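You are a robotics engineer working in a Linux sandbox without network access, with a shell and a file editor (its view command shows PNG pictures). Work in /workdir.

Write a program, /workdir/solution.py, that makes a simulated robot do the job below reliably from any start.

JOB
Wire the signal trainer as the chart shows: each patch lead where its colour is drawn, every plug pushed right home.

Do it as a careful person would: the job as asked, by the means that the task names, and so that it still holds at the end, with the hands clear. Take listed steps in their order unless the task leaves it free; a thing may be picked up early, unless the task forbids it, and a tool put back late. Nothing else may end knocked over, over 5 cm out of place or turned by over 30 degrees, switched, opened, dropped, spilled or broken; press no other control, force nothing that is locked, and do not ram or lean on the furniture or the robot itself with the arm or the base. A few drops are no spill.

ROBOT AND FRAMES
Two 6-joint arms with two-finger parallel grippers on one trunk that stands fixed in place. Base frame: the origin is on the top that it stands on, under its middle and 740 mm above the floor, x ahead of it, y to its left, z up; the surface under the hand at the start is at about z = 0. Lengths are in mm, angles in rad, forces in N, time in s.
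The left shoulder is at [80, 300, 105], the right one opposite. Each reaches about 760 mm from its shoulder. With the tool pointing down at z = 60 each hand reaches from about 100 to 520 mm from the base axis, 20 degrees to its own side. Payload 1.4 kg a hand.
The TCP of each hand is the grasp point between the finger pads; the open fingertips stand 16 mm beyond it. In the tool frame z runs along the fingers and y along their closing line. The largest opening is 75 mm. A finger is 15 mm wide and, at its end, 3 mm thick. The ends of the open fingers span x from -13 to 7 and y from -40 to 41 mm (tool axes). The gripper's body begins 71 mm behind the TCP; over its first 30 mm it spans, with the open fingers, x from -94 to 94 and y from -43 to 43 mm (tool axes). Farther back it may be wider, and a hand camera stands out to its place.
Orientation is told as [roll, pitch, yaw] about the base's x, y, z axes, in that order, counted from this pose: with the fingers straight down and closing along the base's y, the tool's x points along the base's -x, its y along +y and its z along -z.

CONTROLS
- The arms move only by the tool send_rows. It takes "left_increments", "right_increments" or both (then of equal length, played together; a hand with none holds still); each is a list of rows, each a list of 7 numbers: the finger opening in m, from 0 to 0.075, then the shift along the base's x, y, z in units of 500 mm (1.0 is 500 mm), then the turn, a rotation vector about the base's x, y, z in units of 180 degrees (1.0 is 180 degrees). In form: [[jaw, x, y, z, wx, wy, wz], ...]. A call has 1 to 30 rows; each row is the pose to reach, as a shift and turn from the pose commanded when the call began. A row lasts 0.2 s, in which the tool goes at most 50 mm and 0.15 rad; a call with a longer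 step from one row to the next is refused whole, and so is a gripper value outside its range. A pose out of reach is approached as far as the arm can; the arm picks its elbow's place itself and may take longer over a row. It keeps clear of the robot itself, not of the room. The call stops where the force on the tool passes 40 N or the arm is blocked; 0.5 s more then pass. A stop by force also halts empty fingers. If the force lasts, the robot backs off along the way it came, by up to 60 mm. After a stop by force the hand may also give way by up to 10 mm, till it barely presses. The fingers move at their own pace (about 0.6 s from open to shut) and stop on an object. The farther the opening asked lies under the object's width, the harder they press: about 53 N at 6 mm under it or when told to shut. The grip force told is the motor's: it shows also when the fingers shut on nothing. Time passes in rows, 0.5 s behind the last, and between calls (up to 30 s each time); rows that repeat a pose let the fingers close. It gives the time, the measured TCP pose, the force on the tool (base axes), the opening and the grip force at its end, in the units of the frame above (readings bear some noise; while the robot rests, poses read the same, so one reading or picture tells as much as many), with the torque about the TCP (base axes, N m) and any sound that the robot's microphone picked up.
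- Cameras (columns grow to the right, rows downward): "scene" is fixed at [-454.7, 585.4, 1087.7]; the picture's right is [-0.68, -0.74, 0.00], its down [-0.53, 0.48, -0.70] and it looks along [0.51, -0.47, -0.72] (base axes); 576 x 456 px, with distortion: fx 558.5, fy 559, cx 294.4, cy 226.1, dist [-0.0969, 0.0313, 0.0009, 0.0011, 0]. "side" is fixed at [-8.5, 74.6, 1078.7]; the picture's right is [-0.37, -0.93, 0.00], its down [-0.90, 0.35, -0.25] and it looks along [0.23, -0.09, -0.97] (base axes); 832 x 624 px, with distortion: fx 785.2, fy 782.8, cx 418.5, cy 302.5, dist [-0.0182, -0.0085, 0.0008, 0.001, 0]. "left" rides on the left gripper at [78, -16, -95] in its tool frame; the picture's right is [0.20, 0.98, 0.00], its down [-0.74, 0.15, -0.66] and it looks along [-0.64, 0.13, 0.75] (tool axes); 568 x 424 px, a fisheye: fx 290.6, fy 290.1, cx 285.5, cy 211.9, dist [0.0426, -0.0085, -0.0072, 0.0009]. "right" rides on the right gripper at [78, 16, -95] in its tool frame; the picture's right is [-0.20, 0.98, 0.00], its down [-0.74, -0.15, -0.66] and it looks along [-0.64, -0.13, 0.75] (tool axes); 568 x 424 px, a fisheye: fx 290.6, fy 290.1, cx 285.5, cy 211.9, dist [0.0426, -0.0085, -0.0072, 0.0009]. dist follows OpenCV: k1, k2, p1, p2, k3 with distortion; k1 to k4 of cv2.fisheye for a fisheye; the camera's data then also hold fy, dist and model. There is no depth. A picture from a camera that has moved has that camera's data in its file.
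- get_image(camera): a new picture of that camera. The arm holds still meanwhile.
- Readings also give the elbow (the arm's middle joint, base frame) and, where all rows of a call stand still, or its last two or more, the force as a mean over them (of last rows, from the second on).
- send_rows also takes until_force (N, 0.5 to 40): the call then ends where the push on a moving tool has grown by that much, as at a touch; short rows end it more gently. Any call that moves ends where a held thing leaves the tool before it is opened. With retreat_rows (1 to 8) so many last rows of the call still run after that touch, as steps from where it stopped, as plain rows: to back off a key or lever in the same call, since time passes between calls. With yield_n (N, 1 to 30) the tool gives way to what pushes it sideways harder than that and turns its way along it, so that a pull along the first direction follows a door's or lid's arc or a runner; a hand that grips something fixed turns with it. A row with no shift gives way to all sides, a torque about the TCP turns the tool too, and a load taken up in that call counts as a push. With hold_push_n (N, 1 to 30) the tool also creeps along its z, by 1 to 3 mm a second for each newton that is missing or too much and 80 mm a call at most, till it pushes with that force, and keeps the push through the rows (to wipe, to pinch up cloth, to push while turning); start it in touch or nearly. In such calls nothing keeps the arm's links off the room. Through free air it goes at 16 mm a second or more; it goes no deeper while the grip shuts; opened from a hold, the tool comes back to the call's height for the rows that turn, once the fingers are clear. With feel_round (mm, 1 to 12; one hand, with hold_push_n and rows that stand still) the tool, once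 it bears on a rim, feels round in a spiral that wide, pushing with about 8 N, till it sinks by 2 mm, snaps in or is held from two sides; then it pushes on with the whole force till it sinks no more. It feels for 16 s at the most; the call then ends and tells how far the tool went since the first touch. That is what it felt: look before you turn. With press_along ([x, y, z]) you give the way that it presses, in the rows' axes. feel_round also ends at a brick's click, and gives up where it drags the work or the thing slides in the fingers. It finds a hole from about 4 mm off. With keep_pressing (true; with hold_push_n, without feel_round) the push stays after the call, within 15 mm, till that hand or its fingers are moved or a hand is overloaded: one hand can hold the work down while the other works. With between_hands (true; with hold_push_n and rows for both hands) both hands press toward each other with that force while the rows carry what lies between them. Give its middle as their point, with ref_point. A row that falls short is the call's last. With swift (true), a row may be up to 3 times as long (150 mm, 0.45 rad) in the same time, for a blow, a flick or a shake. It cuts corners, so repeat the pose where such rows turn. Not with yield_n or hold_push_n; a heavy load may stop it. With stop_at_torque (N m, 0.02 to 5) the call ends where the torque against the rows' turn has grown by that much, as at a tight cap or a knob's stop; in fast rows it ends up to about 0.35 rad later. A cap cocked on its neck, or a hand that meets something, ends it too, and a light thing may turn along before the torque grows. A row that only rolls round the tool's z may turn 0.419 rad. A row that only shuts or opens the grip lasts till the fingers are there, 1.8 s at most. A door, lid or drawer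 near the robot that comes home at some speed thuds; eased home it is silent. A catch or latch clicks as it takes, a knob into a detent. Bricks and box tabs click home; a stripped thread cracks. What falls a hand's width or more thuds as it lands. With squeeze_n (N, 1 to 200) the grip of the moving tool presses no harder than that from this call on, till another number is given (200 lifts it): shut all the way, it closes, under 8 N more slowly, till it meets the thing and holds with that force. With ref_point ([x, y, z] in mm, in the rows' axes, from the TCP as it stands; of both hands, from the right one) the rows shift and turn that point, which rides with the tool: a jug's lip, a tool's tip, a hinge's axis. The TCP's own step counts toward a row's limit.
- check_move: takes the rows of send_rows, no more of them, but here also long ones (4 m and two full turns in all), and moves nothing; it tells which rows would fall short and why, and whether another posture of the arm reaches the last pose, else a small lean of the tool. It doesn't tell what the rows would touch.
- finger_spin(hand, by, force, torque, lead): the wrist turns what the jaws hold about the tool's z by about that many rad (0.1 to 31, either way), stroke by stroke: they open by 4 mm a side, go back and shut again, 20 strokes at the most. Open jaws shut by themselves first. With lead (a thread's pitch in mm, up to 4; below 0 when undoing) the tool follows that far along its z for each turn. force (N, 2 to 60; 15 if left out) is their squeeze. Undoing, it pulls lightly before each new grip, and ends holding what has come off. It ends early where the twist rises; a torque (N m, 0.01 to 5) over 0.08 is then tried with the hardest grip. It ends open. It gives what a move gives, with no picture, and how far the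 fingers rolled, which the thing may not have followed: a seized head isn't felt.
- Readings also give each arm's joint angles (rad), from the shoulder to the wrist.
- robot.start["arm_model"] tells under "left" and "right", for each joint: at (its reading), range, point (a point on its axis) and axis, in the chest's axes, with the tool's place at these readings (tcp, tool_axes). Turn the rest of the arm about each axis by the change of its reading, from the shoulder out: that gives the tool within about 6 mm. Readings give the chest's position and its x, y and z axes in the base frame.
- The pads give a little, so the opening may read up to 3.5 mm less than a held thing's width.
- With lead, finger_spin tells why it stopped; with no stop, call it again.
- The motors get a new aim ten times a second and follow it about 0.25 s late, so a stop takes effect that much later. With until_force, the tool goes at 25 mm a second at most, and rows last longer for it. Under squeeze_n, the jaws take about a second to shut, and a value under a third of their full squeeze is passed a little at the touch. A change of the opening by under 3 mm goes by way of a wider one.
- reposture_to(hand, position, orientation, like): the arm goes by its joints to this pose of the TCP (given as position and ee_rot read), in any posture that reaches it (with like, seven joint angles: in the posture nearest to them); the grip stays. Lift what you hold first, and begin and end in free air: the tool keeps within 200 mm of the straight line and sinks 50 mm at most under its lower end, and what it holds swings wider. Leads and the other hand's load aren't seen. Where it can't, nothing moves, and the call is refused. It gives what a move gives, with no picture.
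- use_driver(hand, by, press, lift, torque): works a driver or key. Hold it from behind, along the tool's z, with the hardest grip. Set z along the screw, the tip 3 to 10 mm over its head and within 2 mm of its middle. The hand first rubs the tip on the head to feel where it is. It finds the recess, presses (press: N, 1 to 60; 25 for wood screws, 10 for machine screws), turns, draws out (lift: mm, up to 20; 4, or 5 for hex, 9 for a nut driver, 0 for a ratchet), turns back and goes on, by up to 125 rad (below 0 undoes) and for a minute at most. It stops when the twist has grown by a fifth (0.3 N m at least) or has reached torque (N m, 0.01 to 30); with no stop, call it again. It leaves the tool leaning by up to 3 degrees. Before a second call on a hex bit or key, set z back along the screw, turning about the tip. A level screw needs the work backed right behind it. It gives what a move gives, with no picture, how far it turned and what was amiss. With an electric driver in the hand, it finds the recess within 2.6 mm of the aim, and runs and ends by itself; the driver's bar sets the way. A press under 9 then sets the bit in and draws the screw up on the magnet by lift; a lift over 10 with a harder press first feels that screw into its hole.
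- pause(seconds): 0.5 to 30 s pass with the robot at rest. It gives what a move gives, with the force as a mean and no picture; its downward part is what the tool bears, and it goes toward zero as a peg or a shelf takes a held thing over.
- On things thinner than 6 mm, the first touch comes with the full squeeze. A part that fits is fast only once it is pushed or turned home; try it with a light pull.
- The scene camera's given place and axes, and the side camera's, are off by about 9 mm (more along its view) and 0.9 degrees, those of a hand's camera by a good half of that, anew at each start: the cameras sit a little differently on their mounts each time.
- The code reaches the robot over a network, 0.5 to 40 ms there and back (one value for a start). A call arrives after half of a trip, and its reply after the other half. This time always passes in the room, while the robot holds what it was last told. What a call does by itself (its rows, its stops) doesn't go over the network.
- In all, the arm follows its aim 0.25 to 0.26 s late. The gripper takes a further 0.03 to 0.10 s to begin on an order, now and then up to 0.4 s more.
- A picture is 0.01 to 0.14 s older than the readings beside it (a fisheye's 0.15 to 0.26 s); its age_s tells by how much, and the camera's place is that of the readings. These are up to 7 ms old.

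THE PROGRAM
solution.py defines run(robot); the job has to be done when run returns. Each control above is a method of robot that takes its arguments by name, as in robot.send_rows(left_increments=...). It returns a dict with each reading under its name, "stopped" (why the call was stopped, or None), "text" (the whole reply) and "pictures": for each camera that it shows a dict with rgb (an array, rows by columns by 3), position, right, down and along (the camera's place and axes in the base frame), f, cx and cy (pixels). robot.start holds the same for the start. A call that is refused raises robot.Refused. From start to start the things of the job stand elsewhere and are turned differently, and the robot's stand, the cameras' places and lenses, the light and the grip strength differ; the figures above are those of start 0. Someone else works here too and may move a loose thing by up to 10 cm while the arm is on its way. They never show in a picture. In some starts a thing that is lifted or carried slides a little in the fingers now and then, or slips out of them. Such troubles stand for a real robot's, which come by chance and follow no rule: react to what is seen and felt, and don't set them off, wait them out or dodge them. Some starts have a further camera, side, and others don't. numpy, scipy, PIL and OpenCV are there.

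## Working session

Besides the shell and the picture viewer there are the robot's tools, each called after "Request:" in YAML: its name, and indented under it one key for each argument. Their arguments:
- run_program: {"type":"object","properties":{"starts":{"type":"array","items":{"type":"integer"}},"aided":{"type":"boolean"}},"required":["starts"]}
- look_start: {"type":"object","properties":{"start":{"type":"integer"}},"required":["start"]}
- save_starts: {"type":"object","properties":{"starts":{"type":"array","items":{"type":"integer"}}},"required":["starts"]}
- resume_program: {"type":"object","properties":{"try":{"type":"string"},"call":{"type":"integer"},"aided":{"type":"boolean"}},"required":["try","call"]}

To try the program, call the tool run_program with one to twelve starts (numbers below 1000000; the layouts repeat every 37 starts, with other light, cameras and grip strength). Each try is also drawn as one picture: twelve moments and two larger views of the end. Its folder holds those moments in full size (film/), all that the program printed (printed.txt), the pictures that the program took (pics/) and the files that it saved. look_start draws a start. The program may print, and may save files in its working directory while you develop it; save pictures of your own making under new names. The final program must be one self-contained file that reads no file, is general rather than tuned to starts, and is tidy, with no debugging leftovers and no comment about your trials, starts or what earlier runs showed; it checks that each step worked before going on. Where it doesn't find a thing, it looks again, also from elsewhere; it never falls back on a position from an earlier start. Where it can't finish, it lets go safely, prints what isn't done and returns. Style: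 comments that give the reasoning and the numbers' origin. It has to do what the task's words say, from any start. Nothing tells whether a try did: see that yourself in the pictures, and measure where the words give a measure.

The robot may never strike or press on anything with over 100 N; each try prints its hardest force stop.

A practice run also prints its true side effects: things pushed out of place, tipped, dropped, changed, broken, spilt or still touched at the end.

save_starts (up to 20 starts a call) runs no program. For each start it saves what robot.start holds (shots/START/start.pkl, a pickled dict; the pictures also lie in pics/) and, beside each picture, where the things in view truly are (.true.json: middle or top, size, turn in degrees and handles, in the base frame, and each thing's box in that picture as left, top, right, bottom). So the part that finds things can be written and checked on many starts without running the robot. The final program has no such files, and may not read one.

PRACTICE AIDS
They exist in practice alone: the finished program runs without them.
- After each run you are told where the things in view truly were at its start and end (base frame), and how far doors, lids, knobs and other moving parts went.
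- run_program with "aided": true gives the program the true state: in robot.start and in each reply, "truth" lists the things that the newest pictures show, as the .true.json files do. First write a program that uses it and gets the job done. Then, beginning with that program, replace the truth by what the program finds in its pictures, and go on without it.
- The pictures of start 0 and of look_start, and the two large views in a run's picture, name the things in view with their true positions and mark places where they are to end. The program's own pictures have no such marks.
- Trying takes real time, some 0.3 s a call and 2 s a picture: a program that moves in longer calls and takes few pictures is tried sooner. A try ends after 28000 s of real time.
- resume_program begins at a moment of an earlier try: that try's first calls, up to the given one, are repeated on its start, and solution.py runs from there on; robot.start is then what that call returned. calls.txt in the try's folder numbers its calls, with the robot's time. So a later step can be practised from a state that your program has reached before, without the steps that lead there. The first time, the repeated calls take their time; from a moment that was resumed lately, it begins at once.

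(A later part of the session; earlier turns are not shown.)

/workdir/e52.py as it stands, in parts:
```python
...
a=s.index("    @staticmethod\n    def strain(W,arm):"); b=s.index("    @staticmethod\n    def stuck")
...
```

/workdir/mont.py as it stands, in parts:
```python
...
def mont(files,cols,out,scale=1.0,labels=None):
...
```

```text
truly, at the end (base frame, mm): red patch lead middle [363.0, -3.0, 94.0]; red banana plug middle [354.0, 68.0, 60.0], turned 49.0 degrees; red banana plug middle [283.0, -33.0, 60.0], turned 172.0 degrees; green patch lead middle [281.0, -20.0, 94.0]; green banana plug middle [351.0, -2.0, 60.0], turned -84.0 degrees; green banana plug middle [282.0, -71.0, 60.0], turned -9.0 degrees; yellow patch lead middle [350.0, 19.0, 87.0]; yellow banana plug middle [350.0, -37.0, 60.0], turned -33.0 degrees; yellow banana plug middle [287.0, 62.0, 60.0], turned -75.0 degrees; white patch lead middle [303.0, -112.0, 71.0]; white banana plug middle [280.0, -128.0, 60.0], turned -1.0 degrees; white banana plug middle [348.0, -106.0, 60.0], turned -148.0 degrees; blue patch lead middle [362.0, -41.0, 97.0]; blue banana plug middle [285.0, 24.0, 60.0], turned -25.0 degrees; blue banana plug middle [347.0, -142.0, 60.0], turned 108.0 degrees; black patch lead middle [333.0, -146.0, 112.0]
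  114 s  the chart shows red: 24 V to SENSOR +; yellow: OUT 1 to MOTOR +; blue: COM 1 to MOTOR -; green: IN 2 to SENSOR -; white: OUT 3 to LAMP +; black: COM 2 to LAMP -
  148 s  taking a green plug for SENSOR - with the right hand
  216 s  the green plug is in SENSOR -
  230 s  taking a green plug for IN 2 with the right hand
  294 s  the green plug is in IN 2
  320 s  taking a red plug for SENSOR + with the left hand
  401 s  the red plug is in SENSOR +
  416 s  taking a red plug for 24 V with the left hand
  473 s  the red plug is in 24 V
  488 s  taking a yellow plug for MOTOR + with the left hand
  534 s  the yellow plug is in MOTOR +
  573 s  laying a hemmed-in yellow plug in the open
  615 s  taking a yellow plug for OUT 1 with the right hand
  679 s  the yellow plug is in OUT 1
  698 s  taking a blue plug for MOTOR - with the left hand
  751 s  the blue plug is in MOTOR -
  794 s  taking a blue plug for COM 1 with the right hand
  801 s  blue lead: the plug was not gripped by its sides
  832 s  laying a hemmed-in blue plug in the open
  889 s  the right hand is caught
  918 s  taking a blue plug for COM 1 with the right hand
  975 s  the blue plug is in COM 1
 1002 s  taking a black plug for COM 2 with the right hand
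 1053 s  the black plug is in COM 2
 1072 s  taking a black plug for LAMP - with the right hand
 1140 s  the black plug is in LAMP -
 1155 s  taking a white plug for LAMP + with the right hand
 1247 s  white lead: the plug gave way in the fingers
 1276 s  laying a hemmed-in white plug in the open
 1312 s  taking a white plug for LAMP + with the right hand
 1369 s  the white plug is in LAMP +
 1508 s  white lead: no loose white plug was found
 1541 s  laying the white lead out anew
 1590 s  the white plug is in LAMP +
 1608 s  taking a white plug for OUT 3 with the right hand
 1637 s  white lead: the plug was not gripped by its sides
 1668 s  taking a white plug for OUT 3 with the right hand
 1740 s  the white plug is in OUT 3
 1743 s  examining the plugs
 1854 s  all leads are plugged in as the chart shows
```

```bash
cd /workdir; awk '$1>1000' runs/047_start28/printed.txt | cut -c1-100 | awk '{k=$0; sub(/^ *[0-9]+ s /,"",k); if(k!=p)print; p=k}' | head -50; echo; awk '$1>250' runs/047_start30/printed.txt | cut -c1-100 | awk '{k=$0; sub(/^ *[0-9]+ s /,"",k); if(k!=p)print; p=k}' | head -70; ls runs/047_start152/film runs/047_start152/pics | tail -12
```

```text
 1019 s  laying a hemmed-in blue plug in the open
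 1066 s  taking a blue plug for COM 1 with the left hand
 1123 s  the blue plug is in COM 1
 1148 s  taking a black plug for COM 2 with the right hand
 1195 s  the black plug is in COM 2
 1246 s  taking a black plug for LAMP - with the left hand
 1351 s  sweeping the socket clear
 1386 s  the black plug is in LAMP -
 1410 s  taking a white plug for OUT 3 with the right hand
 1474 s  the white plug is in OUT 3
 1501 s  taking a white plug for LAMP + with the right hand
 1541 s  the right hand is caught
 1543 s  white lead: the right arm was held up on its way
 1593 s  taking a white plug for LAMP + with the right hand
 1644 s  the white plug is in LAMP +
 1647 s  examining the plugs
 1780 s  the plug in OUT 3 stands proud; seating it anew
 1798 s  sweeping the socket clear
 1910 s  the white plug is in OUT 3
 1913 s  examining the plugs
 2020 s  white lead: no loose white plug was found
 2042 s  laying the white lead out anew
 2063 s  the right hand is caught and has pulled a plug out
 2064 s  white lead: the right arm was held up on its way
 2256 s  taking a white plug for LAMP + with the right hand
 2281 s  white lead: the plug slipped from the fingers
 2290 s  the right hand is caught
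 2401 s  taking a white plug for OUT 3 with the right hand
 2408 s  white lead: the plug was not gripped by its sides
 2518 s  taking a white plug for OUT 3 with the right hand
 2528 s  white lead: the plug was not gripped by its body
 2696 s  taking a white plug for OUT 3 with the right hand
 2706 s  white lead: the plug was not gripped by its sides
 2744 s  taking a white plug for OUT 3 with the right hand
 2810 s  the white plug is in OUT 3
 2816 s  the right hand is caught
 2936 s  white lead: no loose white plug was found
 2970 s  laying the white lead out anew
 3022 s  the white plug is in OUT 3
 3075 s  the right hand is caught
 3182 s  white lead: no loose white plug was found
 3216 s  laying the white lead out anew
 3279 s  white lead: the plug gave way in the fingers
 3418 s  white lead: no loose white plug was found
 3774 s  taking a white plug for LAMP + with the left hand
 3777 s  white lead: the fingers came down on something
 3885 s  the left hand is caught
 3887 s  white lead: the left arm was held up on its way
 3933 s  taking a white plug for LAMP + with the left hand
 3935 s  white lead: the fingers came down on something

  270 s  the green plug is in IN 2
  292 s  taking a red plug for SENSOR + with the left hand
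  356 s  the red plug is in SENSOR +
  498 s  taking a red plug for 24 V with the right hand
  552 s  the red plug is in 24 V
  574 s  taking a yellow plug for MOTOR + with the left hand
  604 s  the left hand is caught and has pulled a plug out
  607 s  yellow lead: the left arm was held up on its way
  688 s  taking a yellow plug for MOTOR + with the left hand
  740 s  the yellow plug is in MOTOR +
  765 s  taking a yellow plug for OUT 1 with the left hand
  817 s  the yellow plug is in OUT 1
  832 s  taking a blue plug for MOTOR - with the left hand
  882 s  the blue plug is in MOTOR -
 1040 s  taking a blue plug for COM 1 with the right hand
 1099 s  the blue plug is in COM 1
 1113 s  taking a black plug for LAMP - with the right hand
 1184 s  the black plug is in LAMP -
 1204 s  taking a black plug for COM 2 with the right hand
 1261 s  the black plug is in COM 2
 1286 s  taking a white plug for LAMP + with the right hand
 1328 s  white lead: the plug does not show after turning it
 1366 s  taking a white plug for LAMP + with the right hand
 1439 s  the white plug is in LAMP +
 1458 s  taking a white plug for OUT 3 with the right hand
 1465 s  white lead: no clear way for the right arm
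 1498 s  taking a white plug for OUT 3 with the right hand
 1565 s  the white plug is in OUT 3
 1592 s  taking a red plug for 24 V with the right hand
 1676 s  the red plug is in 24 V
 1679 s  examining the plugs
 1745 s  the plug in IN 2 stands proud; seating it anew
 1758 s  sweeping the socket clear
 1789 s  the green plug is in IN 2
 1792 s  the plug in 24 V stands proud; seating it anew
 1808 s  sweeping the socket clear
 1847 s  red lead: the plug turned in the fingers
 1853 s  the right hand is caught
 1869 s  the trainer stands 9 mm from where it was
 1964 s  red lead: no loose red plug was found
 1995 s  laying the red lead out anew
 2015 s  the left hand is caught
 2016 s  red lead: the left arm was held up on its way
 2021 s  the left hand is caught
 2058 s  taking a red plug for 24 V with the left hand
 2152 s  sweeping the socket clear
 2290 s  the red plug is in 24 V
 2406 s  red lead: no loose red plug was found
 2443 s  laying the red lead out anew
 2467 s  the left hand is caught
 2469 s  red lead: the left arm was held up on its way
 2473 s  the left hand is caught
 2523 s  taking a red plug for 24 V with the left hand
 2635 s  the red plug is in 24 V
 2793 s  laying a hemmed-in red plug in the open
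 2962 s  red lead: no loose red plug was found
 2993 s  laying the red lead out anew
 3014 s  the right hand is caught
 3015 s  red lead: the right arm was held up on its way
 3020 s  the right hand is caught
 3064 s  taking a red plug for 24 V with the right hand
 3080 s  red lead: the plug was not gripped by its sides
 3112 s  taking a red plug for 24 V with the right hand
 3186 s  red lead: the plug did not turn upright
 3218 s  laying a hemmed-in red plug in the open
 3254 s  the right hand is caught
 3308 s  taking a red plug for 24 V with the left hand
 3388 s  sweeping the socket clear
 3541 s  red lead: the plug did not go into socket 24 V
 3572 s  red lead: no plug of the red lead can be turned
946_right.json
946_right.png
951_right.json
951_right.png
975_right.json
975_right.png
980_right.json
980_right.png
983_right.json
983_right.png
986_right.json
986_right.png
```

View /workdir/runs/047_start152/film.png

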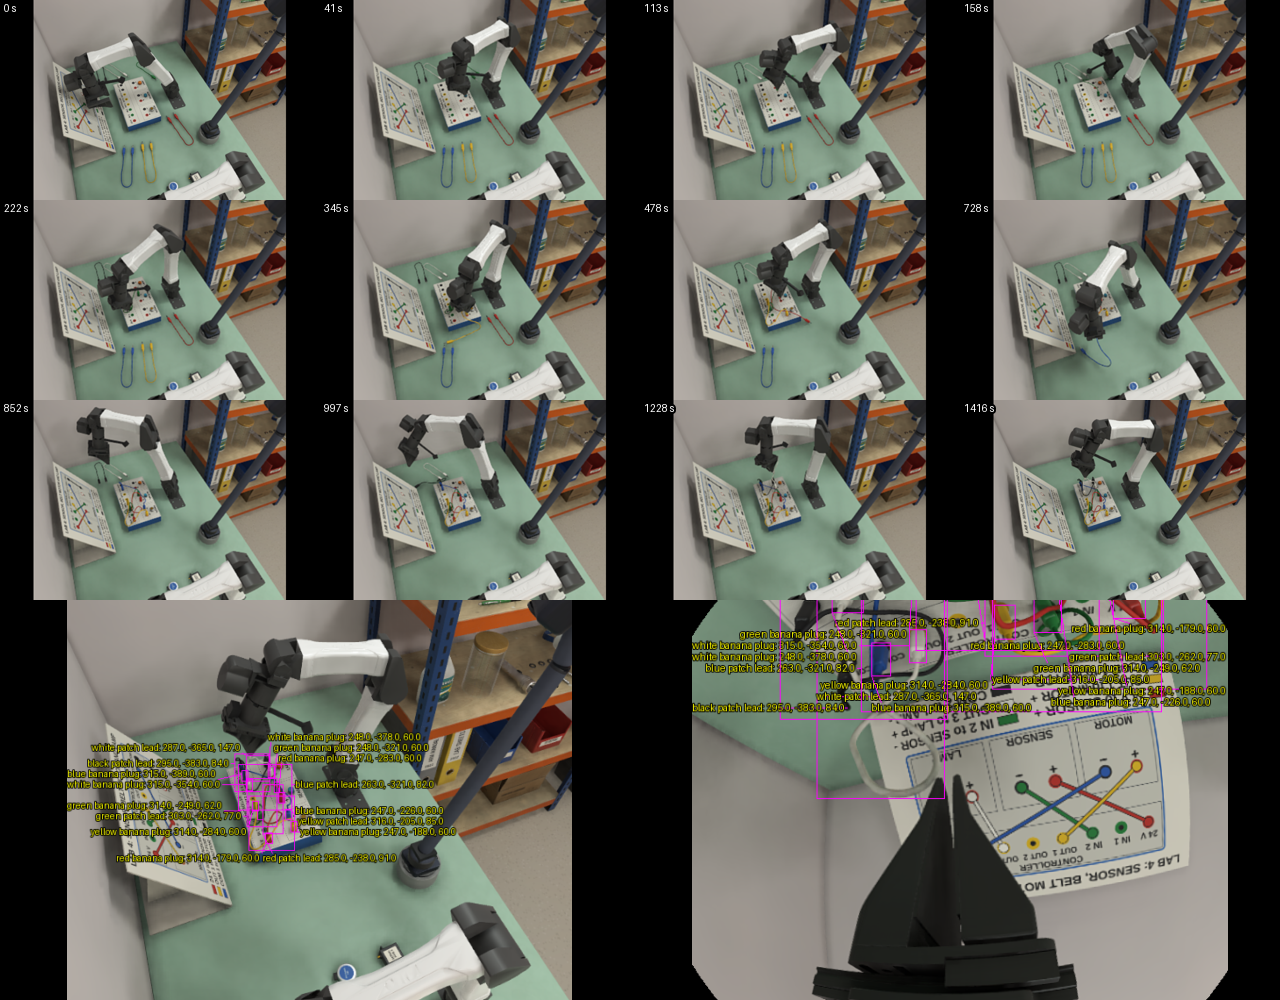

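```bash
cd /workdir; cat runs/047_start152/pics/986_right.json | head -c 900; echo; ls runs/047_start152/pics | sort -n | tail -4; grep -c get_image runs/047_start152/calls.txt; ls runs/047_start152/pics/*.png | wc -l; ls runs/047_start152/pics/*.png | xargs -n1 basename | sort -n | head -20 | tr '\n' ' '; grep get_image runs/047_start152/calls.txt | head -8;  grep get_image runs/047_start152/calls.txt | tail -3; ls runs/047_start152/film; cat mont.py
```

```text
{"position": [292.6, -375.8, 234.0], "right": [-0.9846, 0.1745, -0.0134], "down": [0.0886, 0.563, 0.8217], "along": [0.1509, 0.8078, -0.5697], "f": 290.6, "cx": 285.5, "cy": 211.9, "fy": 290.1, "dist": [0.0426, -0.0085, -0.0072, 0.0009], "model": "fisheye", "age_s": 0.235}
983_right.json
983_right.png
986_right.json
986_right.png
121
125
000_left.png 000_right.png 000_scene.png 000_side.png 002_right.png 005_right.png 007_right.png 010_right.png 014_right.png 017_right.png 021_right.png 024_right.png 026_right.png 029_right.png 031_right.png 034_right.png 037_right.png 039_right.png 047_right.png 061_right.png 2 2.8 s get_image
4 5.6 s get_image
6 9.8 s get_image
8 14.7 s get_image
11 24.4 s get_image
13 27.5 s get_image
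16 35.9 s get_image
18 40.7 s get_image
920 1402.8 s get_image
923 1406.6 s get_image
926 1410.4 s get_image
00_0s.png
01_41s.png
02_113s.png
03_158s.png
04_222s.png
05_345s.png
06_478s.png
07_728s.png
08_852s.png
09_997s.png
10_1228s.png
11_1416s.png
import cv2,sys,numpy as np
def mont(files,cols,out,scale=1.0,labels=None):
    ims=[cv2.imread(f) if isinstance(f,str) else f for f in files]
    ims=[cv2.resize(i,None,fx=scale,fy=scale,interpolation=cv2.INTER_AREA if scale<1 else cv2.INTER_CUBIC) for i in ims]
    h=max(i.shape[0] for i in ims);w=max(i.shape[1] for i in ims)
    rows=(len(ims)+cols-1)//cols
    M=np.zeros((rows*h,cols*w,3),np.uint8)
    for k,i in enumerate(ims):
        r,c=divmod(k,cols);M[r*h:r*h+i.shape[0],c*w:c*w+i.shape[1]]=i
        t=labels[k] if labels else (files[k][-28:] if isinstance(files[k],str) else str(k))
        cv2.putText(M,t,(c*w+3,r*h+14),0,0.45,(0,255,255),1)
    cv2.imwrite(out,M)
if __name__=='__main__':
    mont(sys.argv[4:],int(sys.argv[2]),sys.argv[1],float(sys.argv[3]))
```

```bash
cd /workdir; cat > pu.py <<'E'
import sys,glob,json,cv2,numpy as np
from mont import mont
def pics(run):
    T=[float(l.split()[1]) for l in open(f'/workdir/runs/{run}/calls.txt') if 'get_image' in l]
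    F=sorted([f for f in glob.glob(f'/workdir/runs/{run}/pics/*.png') if '/000_' not in f],key=lambda f:int(f.split('/')[-1].split('_')[0]))
    assert len(T)==len(F),(len(T),len(F)); return list(zip(T,F))
if __name__=='__main__':
    # usage: pu.py run cols scale t0 t1 [every]
    P=[(t,f) for t,f in pics(sys.argv[1]) if float(sys.argv[4])<=t<=float(sys.argv[5])][::int(sys.argv[6]) if len(sys.argv)>6 else 1]
    mont([cv2.imread(f)[:330,50:520].copy() for t,f in P],int(sys.argv[2]),'v/a.png',float(sys.argv[3]),labels=['%.0f %s'%(t,f.split('_')[-1][0]) for t,f in P]); print(len(P))
E
python3 pu.py 047_start30 4 1 1735 1885
```

```text
10
```

View /workdir/v/a.png

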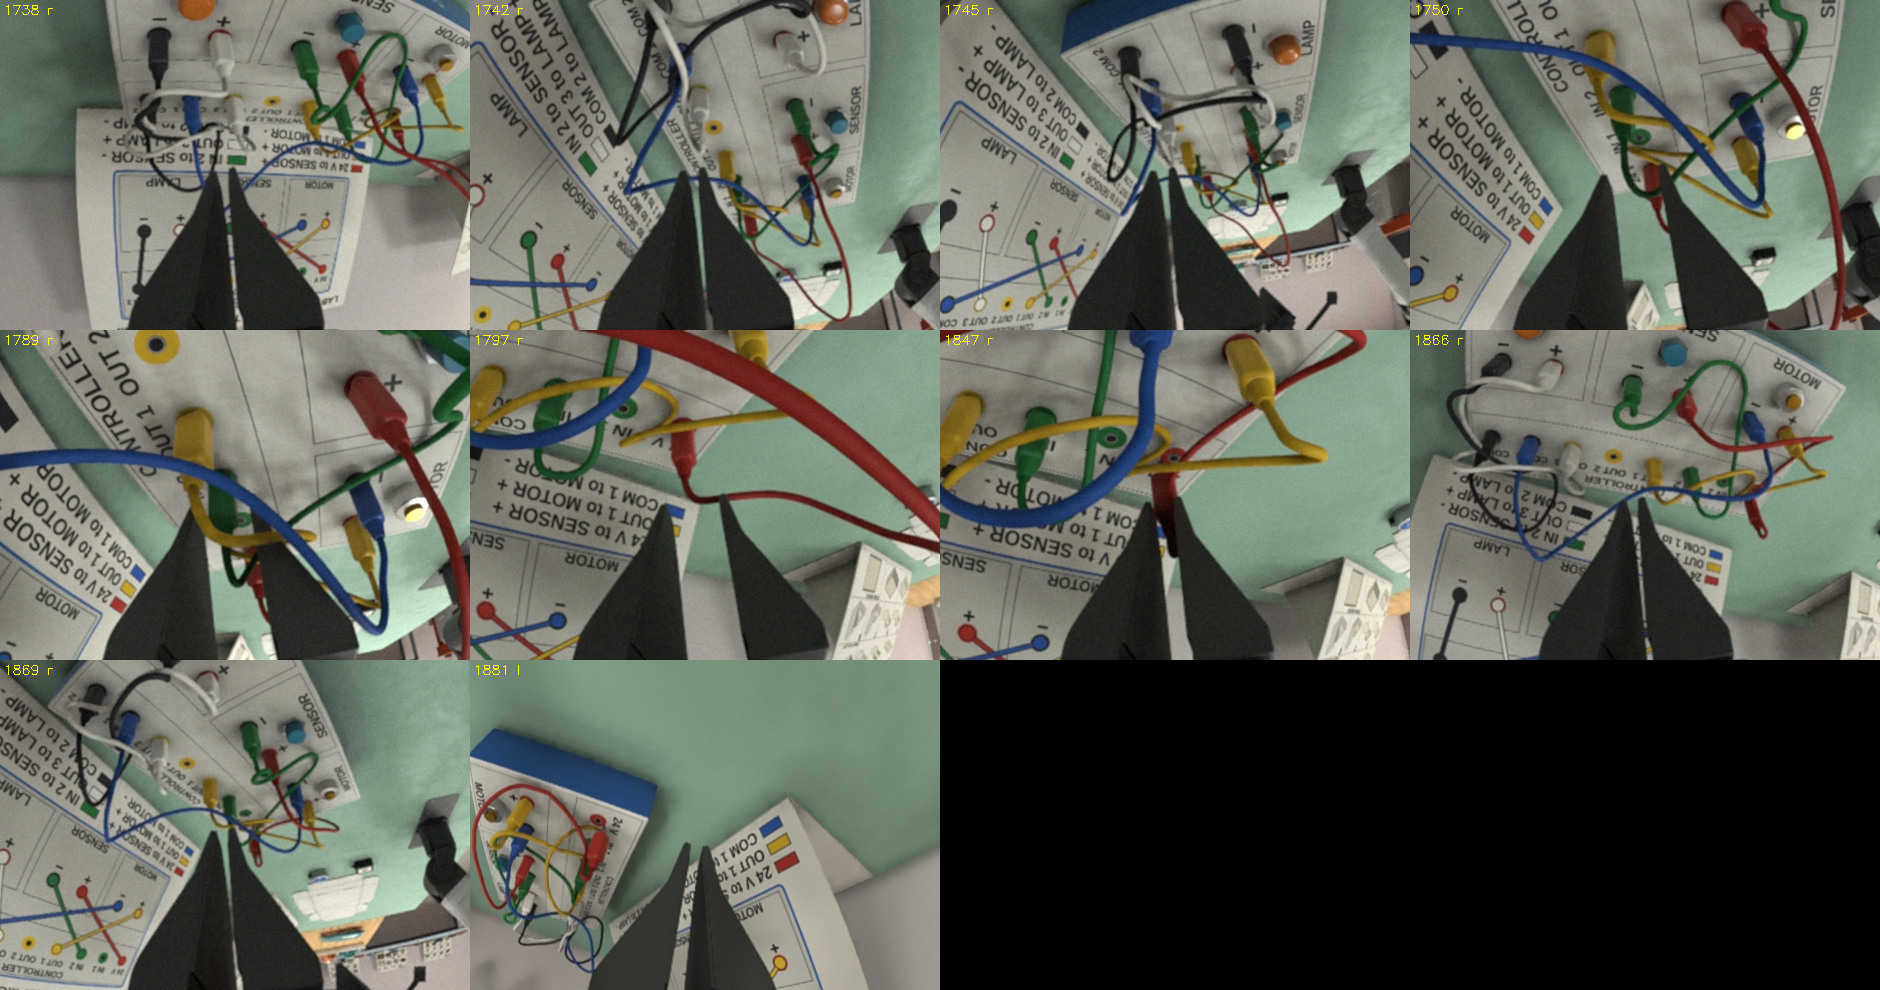

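```bash
cd /workdir; awk '$2>=1796 && $2<=1860 {printf "%s:%.1f%s ", $1, $2-p, ($4=="get_image"?"*":""); } {p=$2}' runs/047_start30/calls.txt; echo; python3 pu.py 047_start30 5 .8 1881 2060 2
```

```text
1187:1.7 1188:0.0* 1189:2.9 1190:0.9 1191:0.9 1192:2.2 1193:1.7 1194:2.5 1195:2.3 1196:2.5 1197:2.0 1198:2.5 1199:1.1 1200:1.5 1201:2.5 1202:2.5 1203:2.5 1204:2.5 1205:2.6 1206:2.5 1207:3.3 1208:2.7 1209:1.5 1210:1.5 1211:1.5 1212:1.4 1213:0.0* 1214:1.2 1215:3.2 1216:1.1 1217:0.9 1218:1.3 1219:3.7 1220:1.0 
13
```

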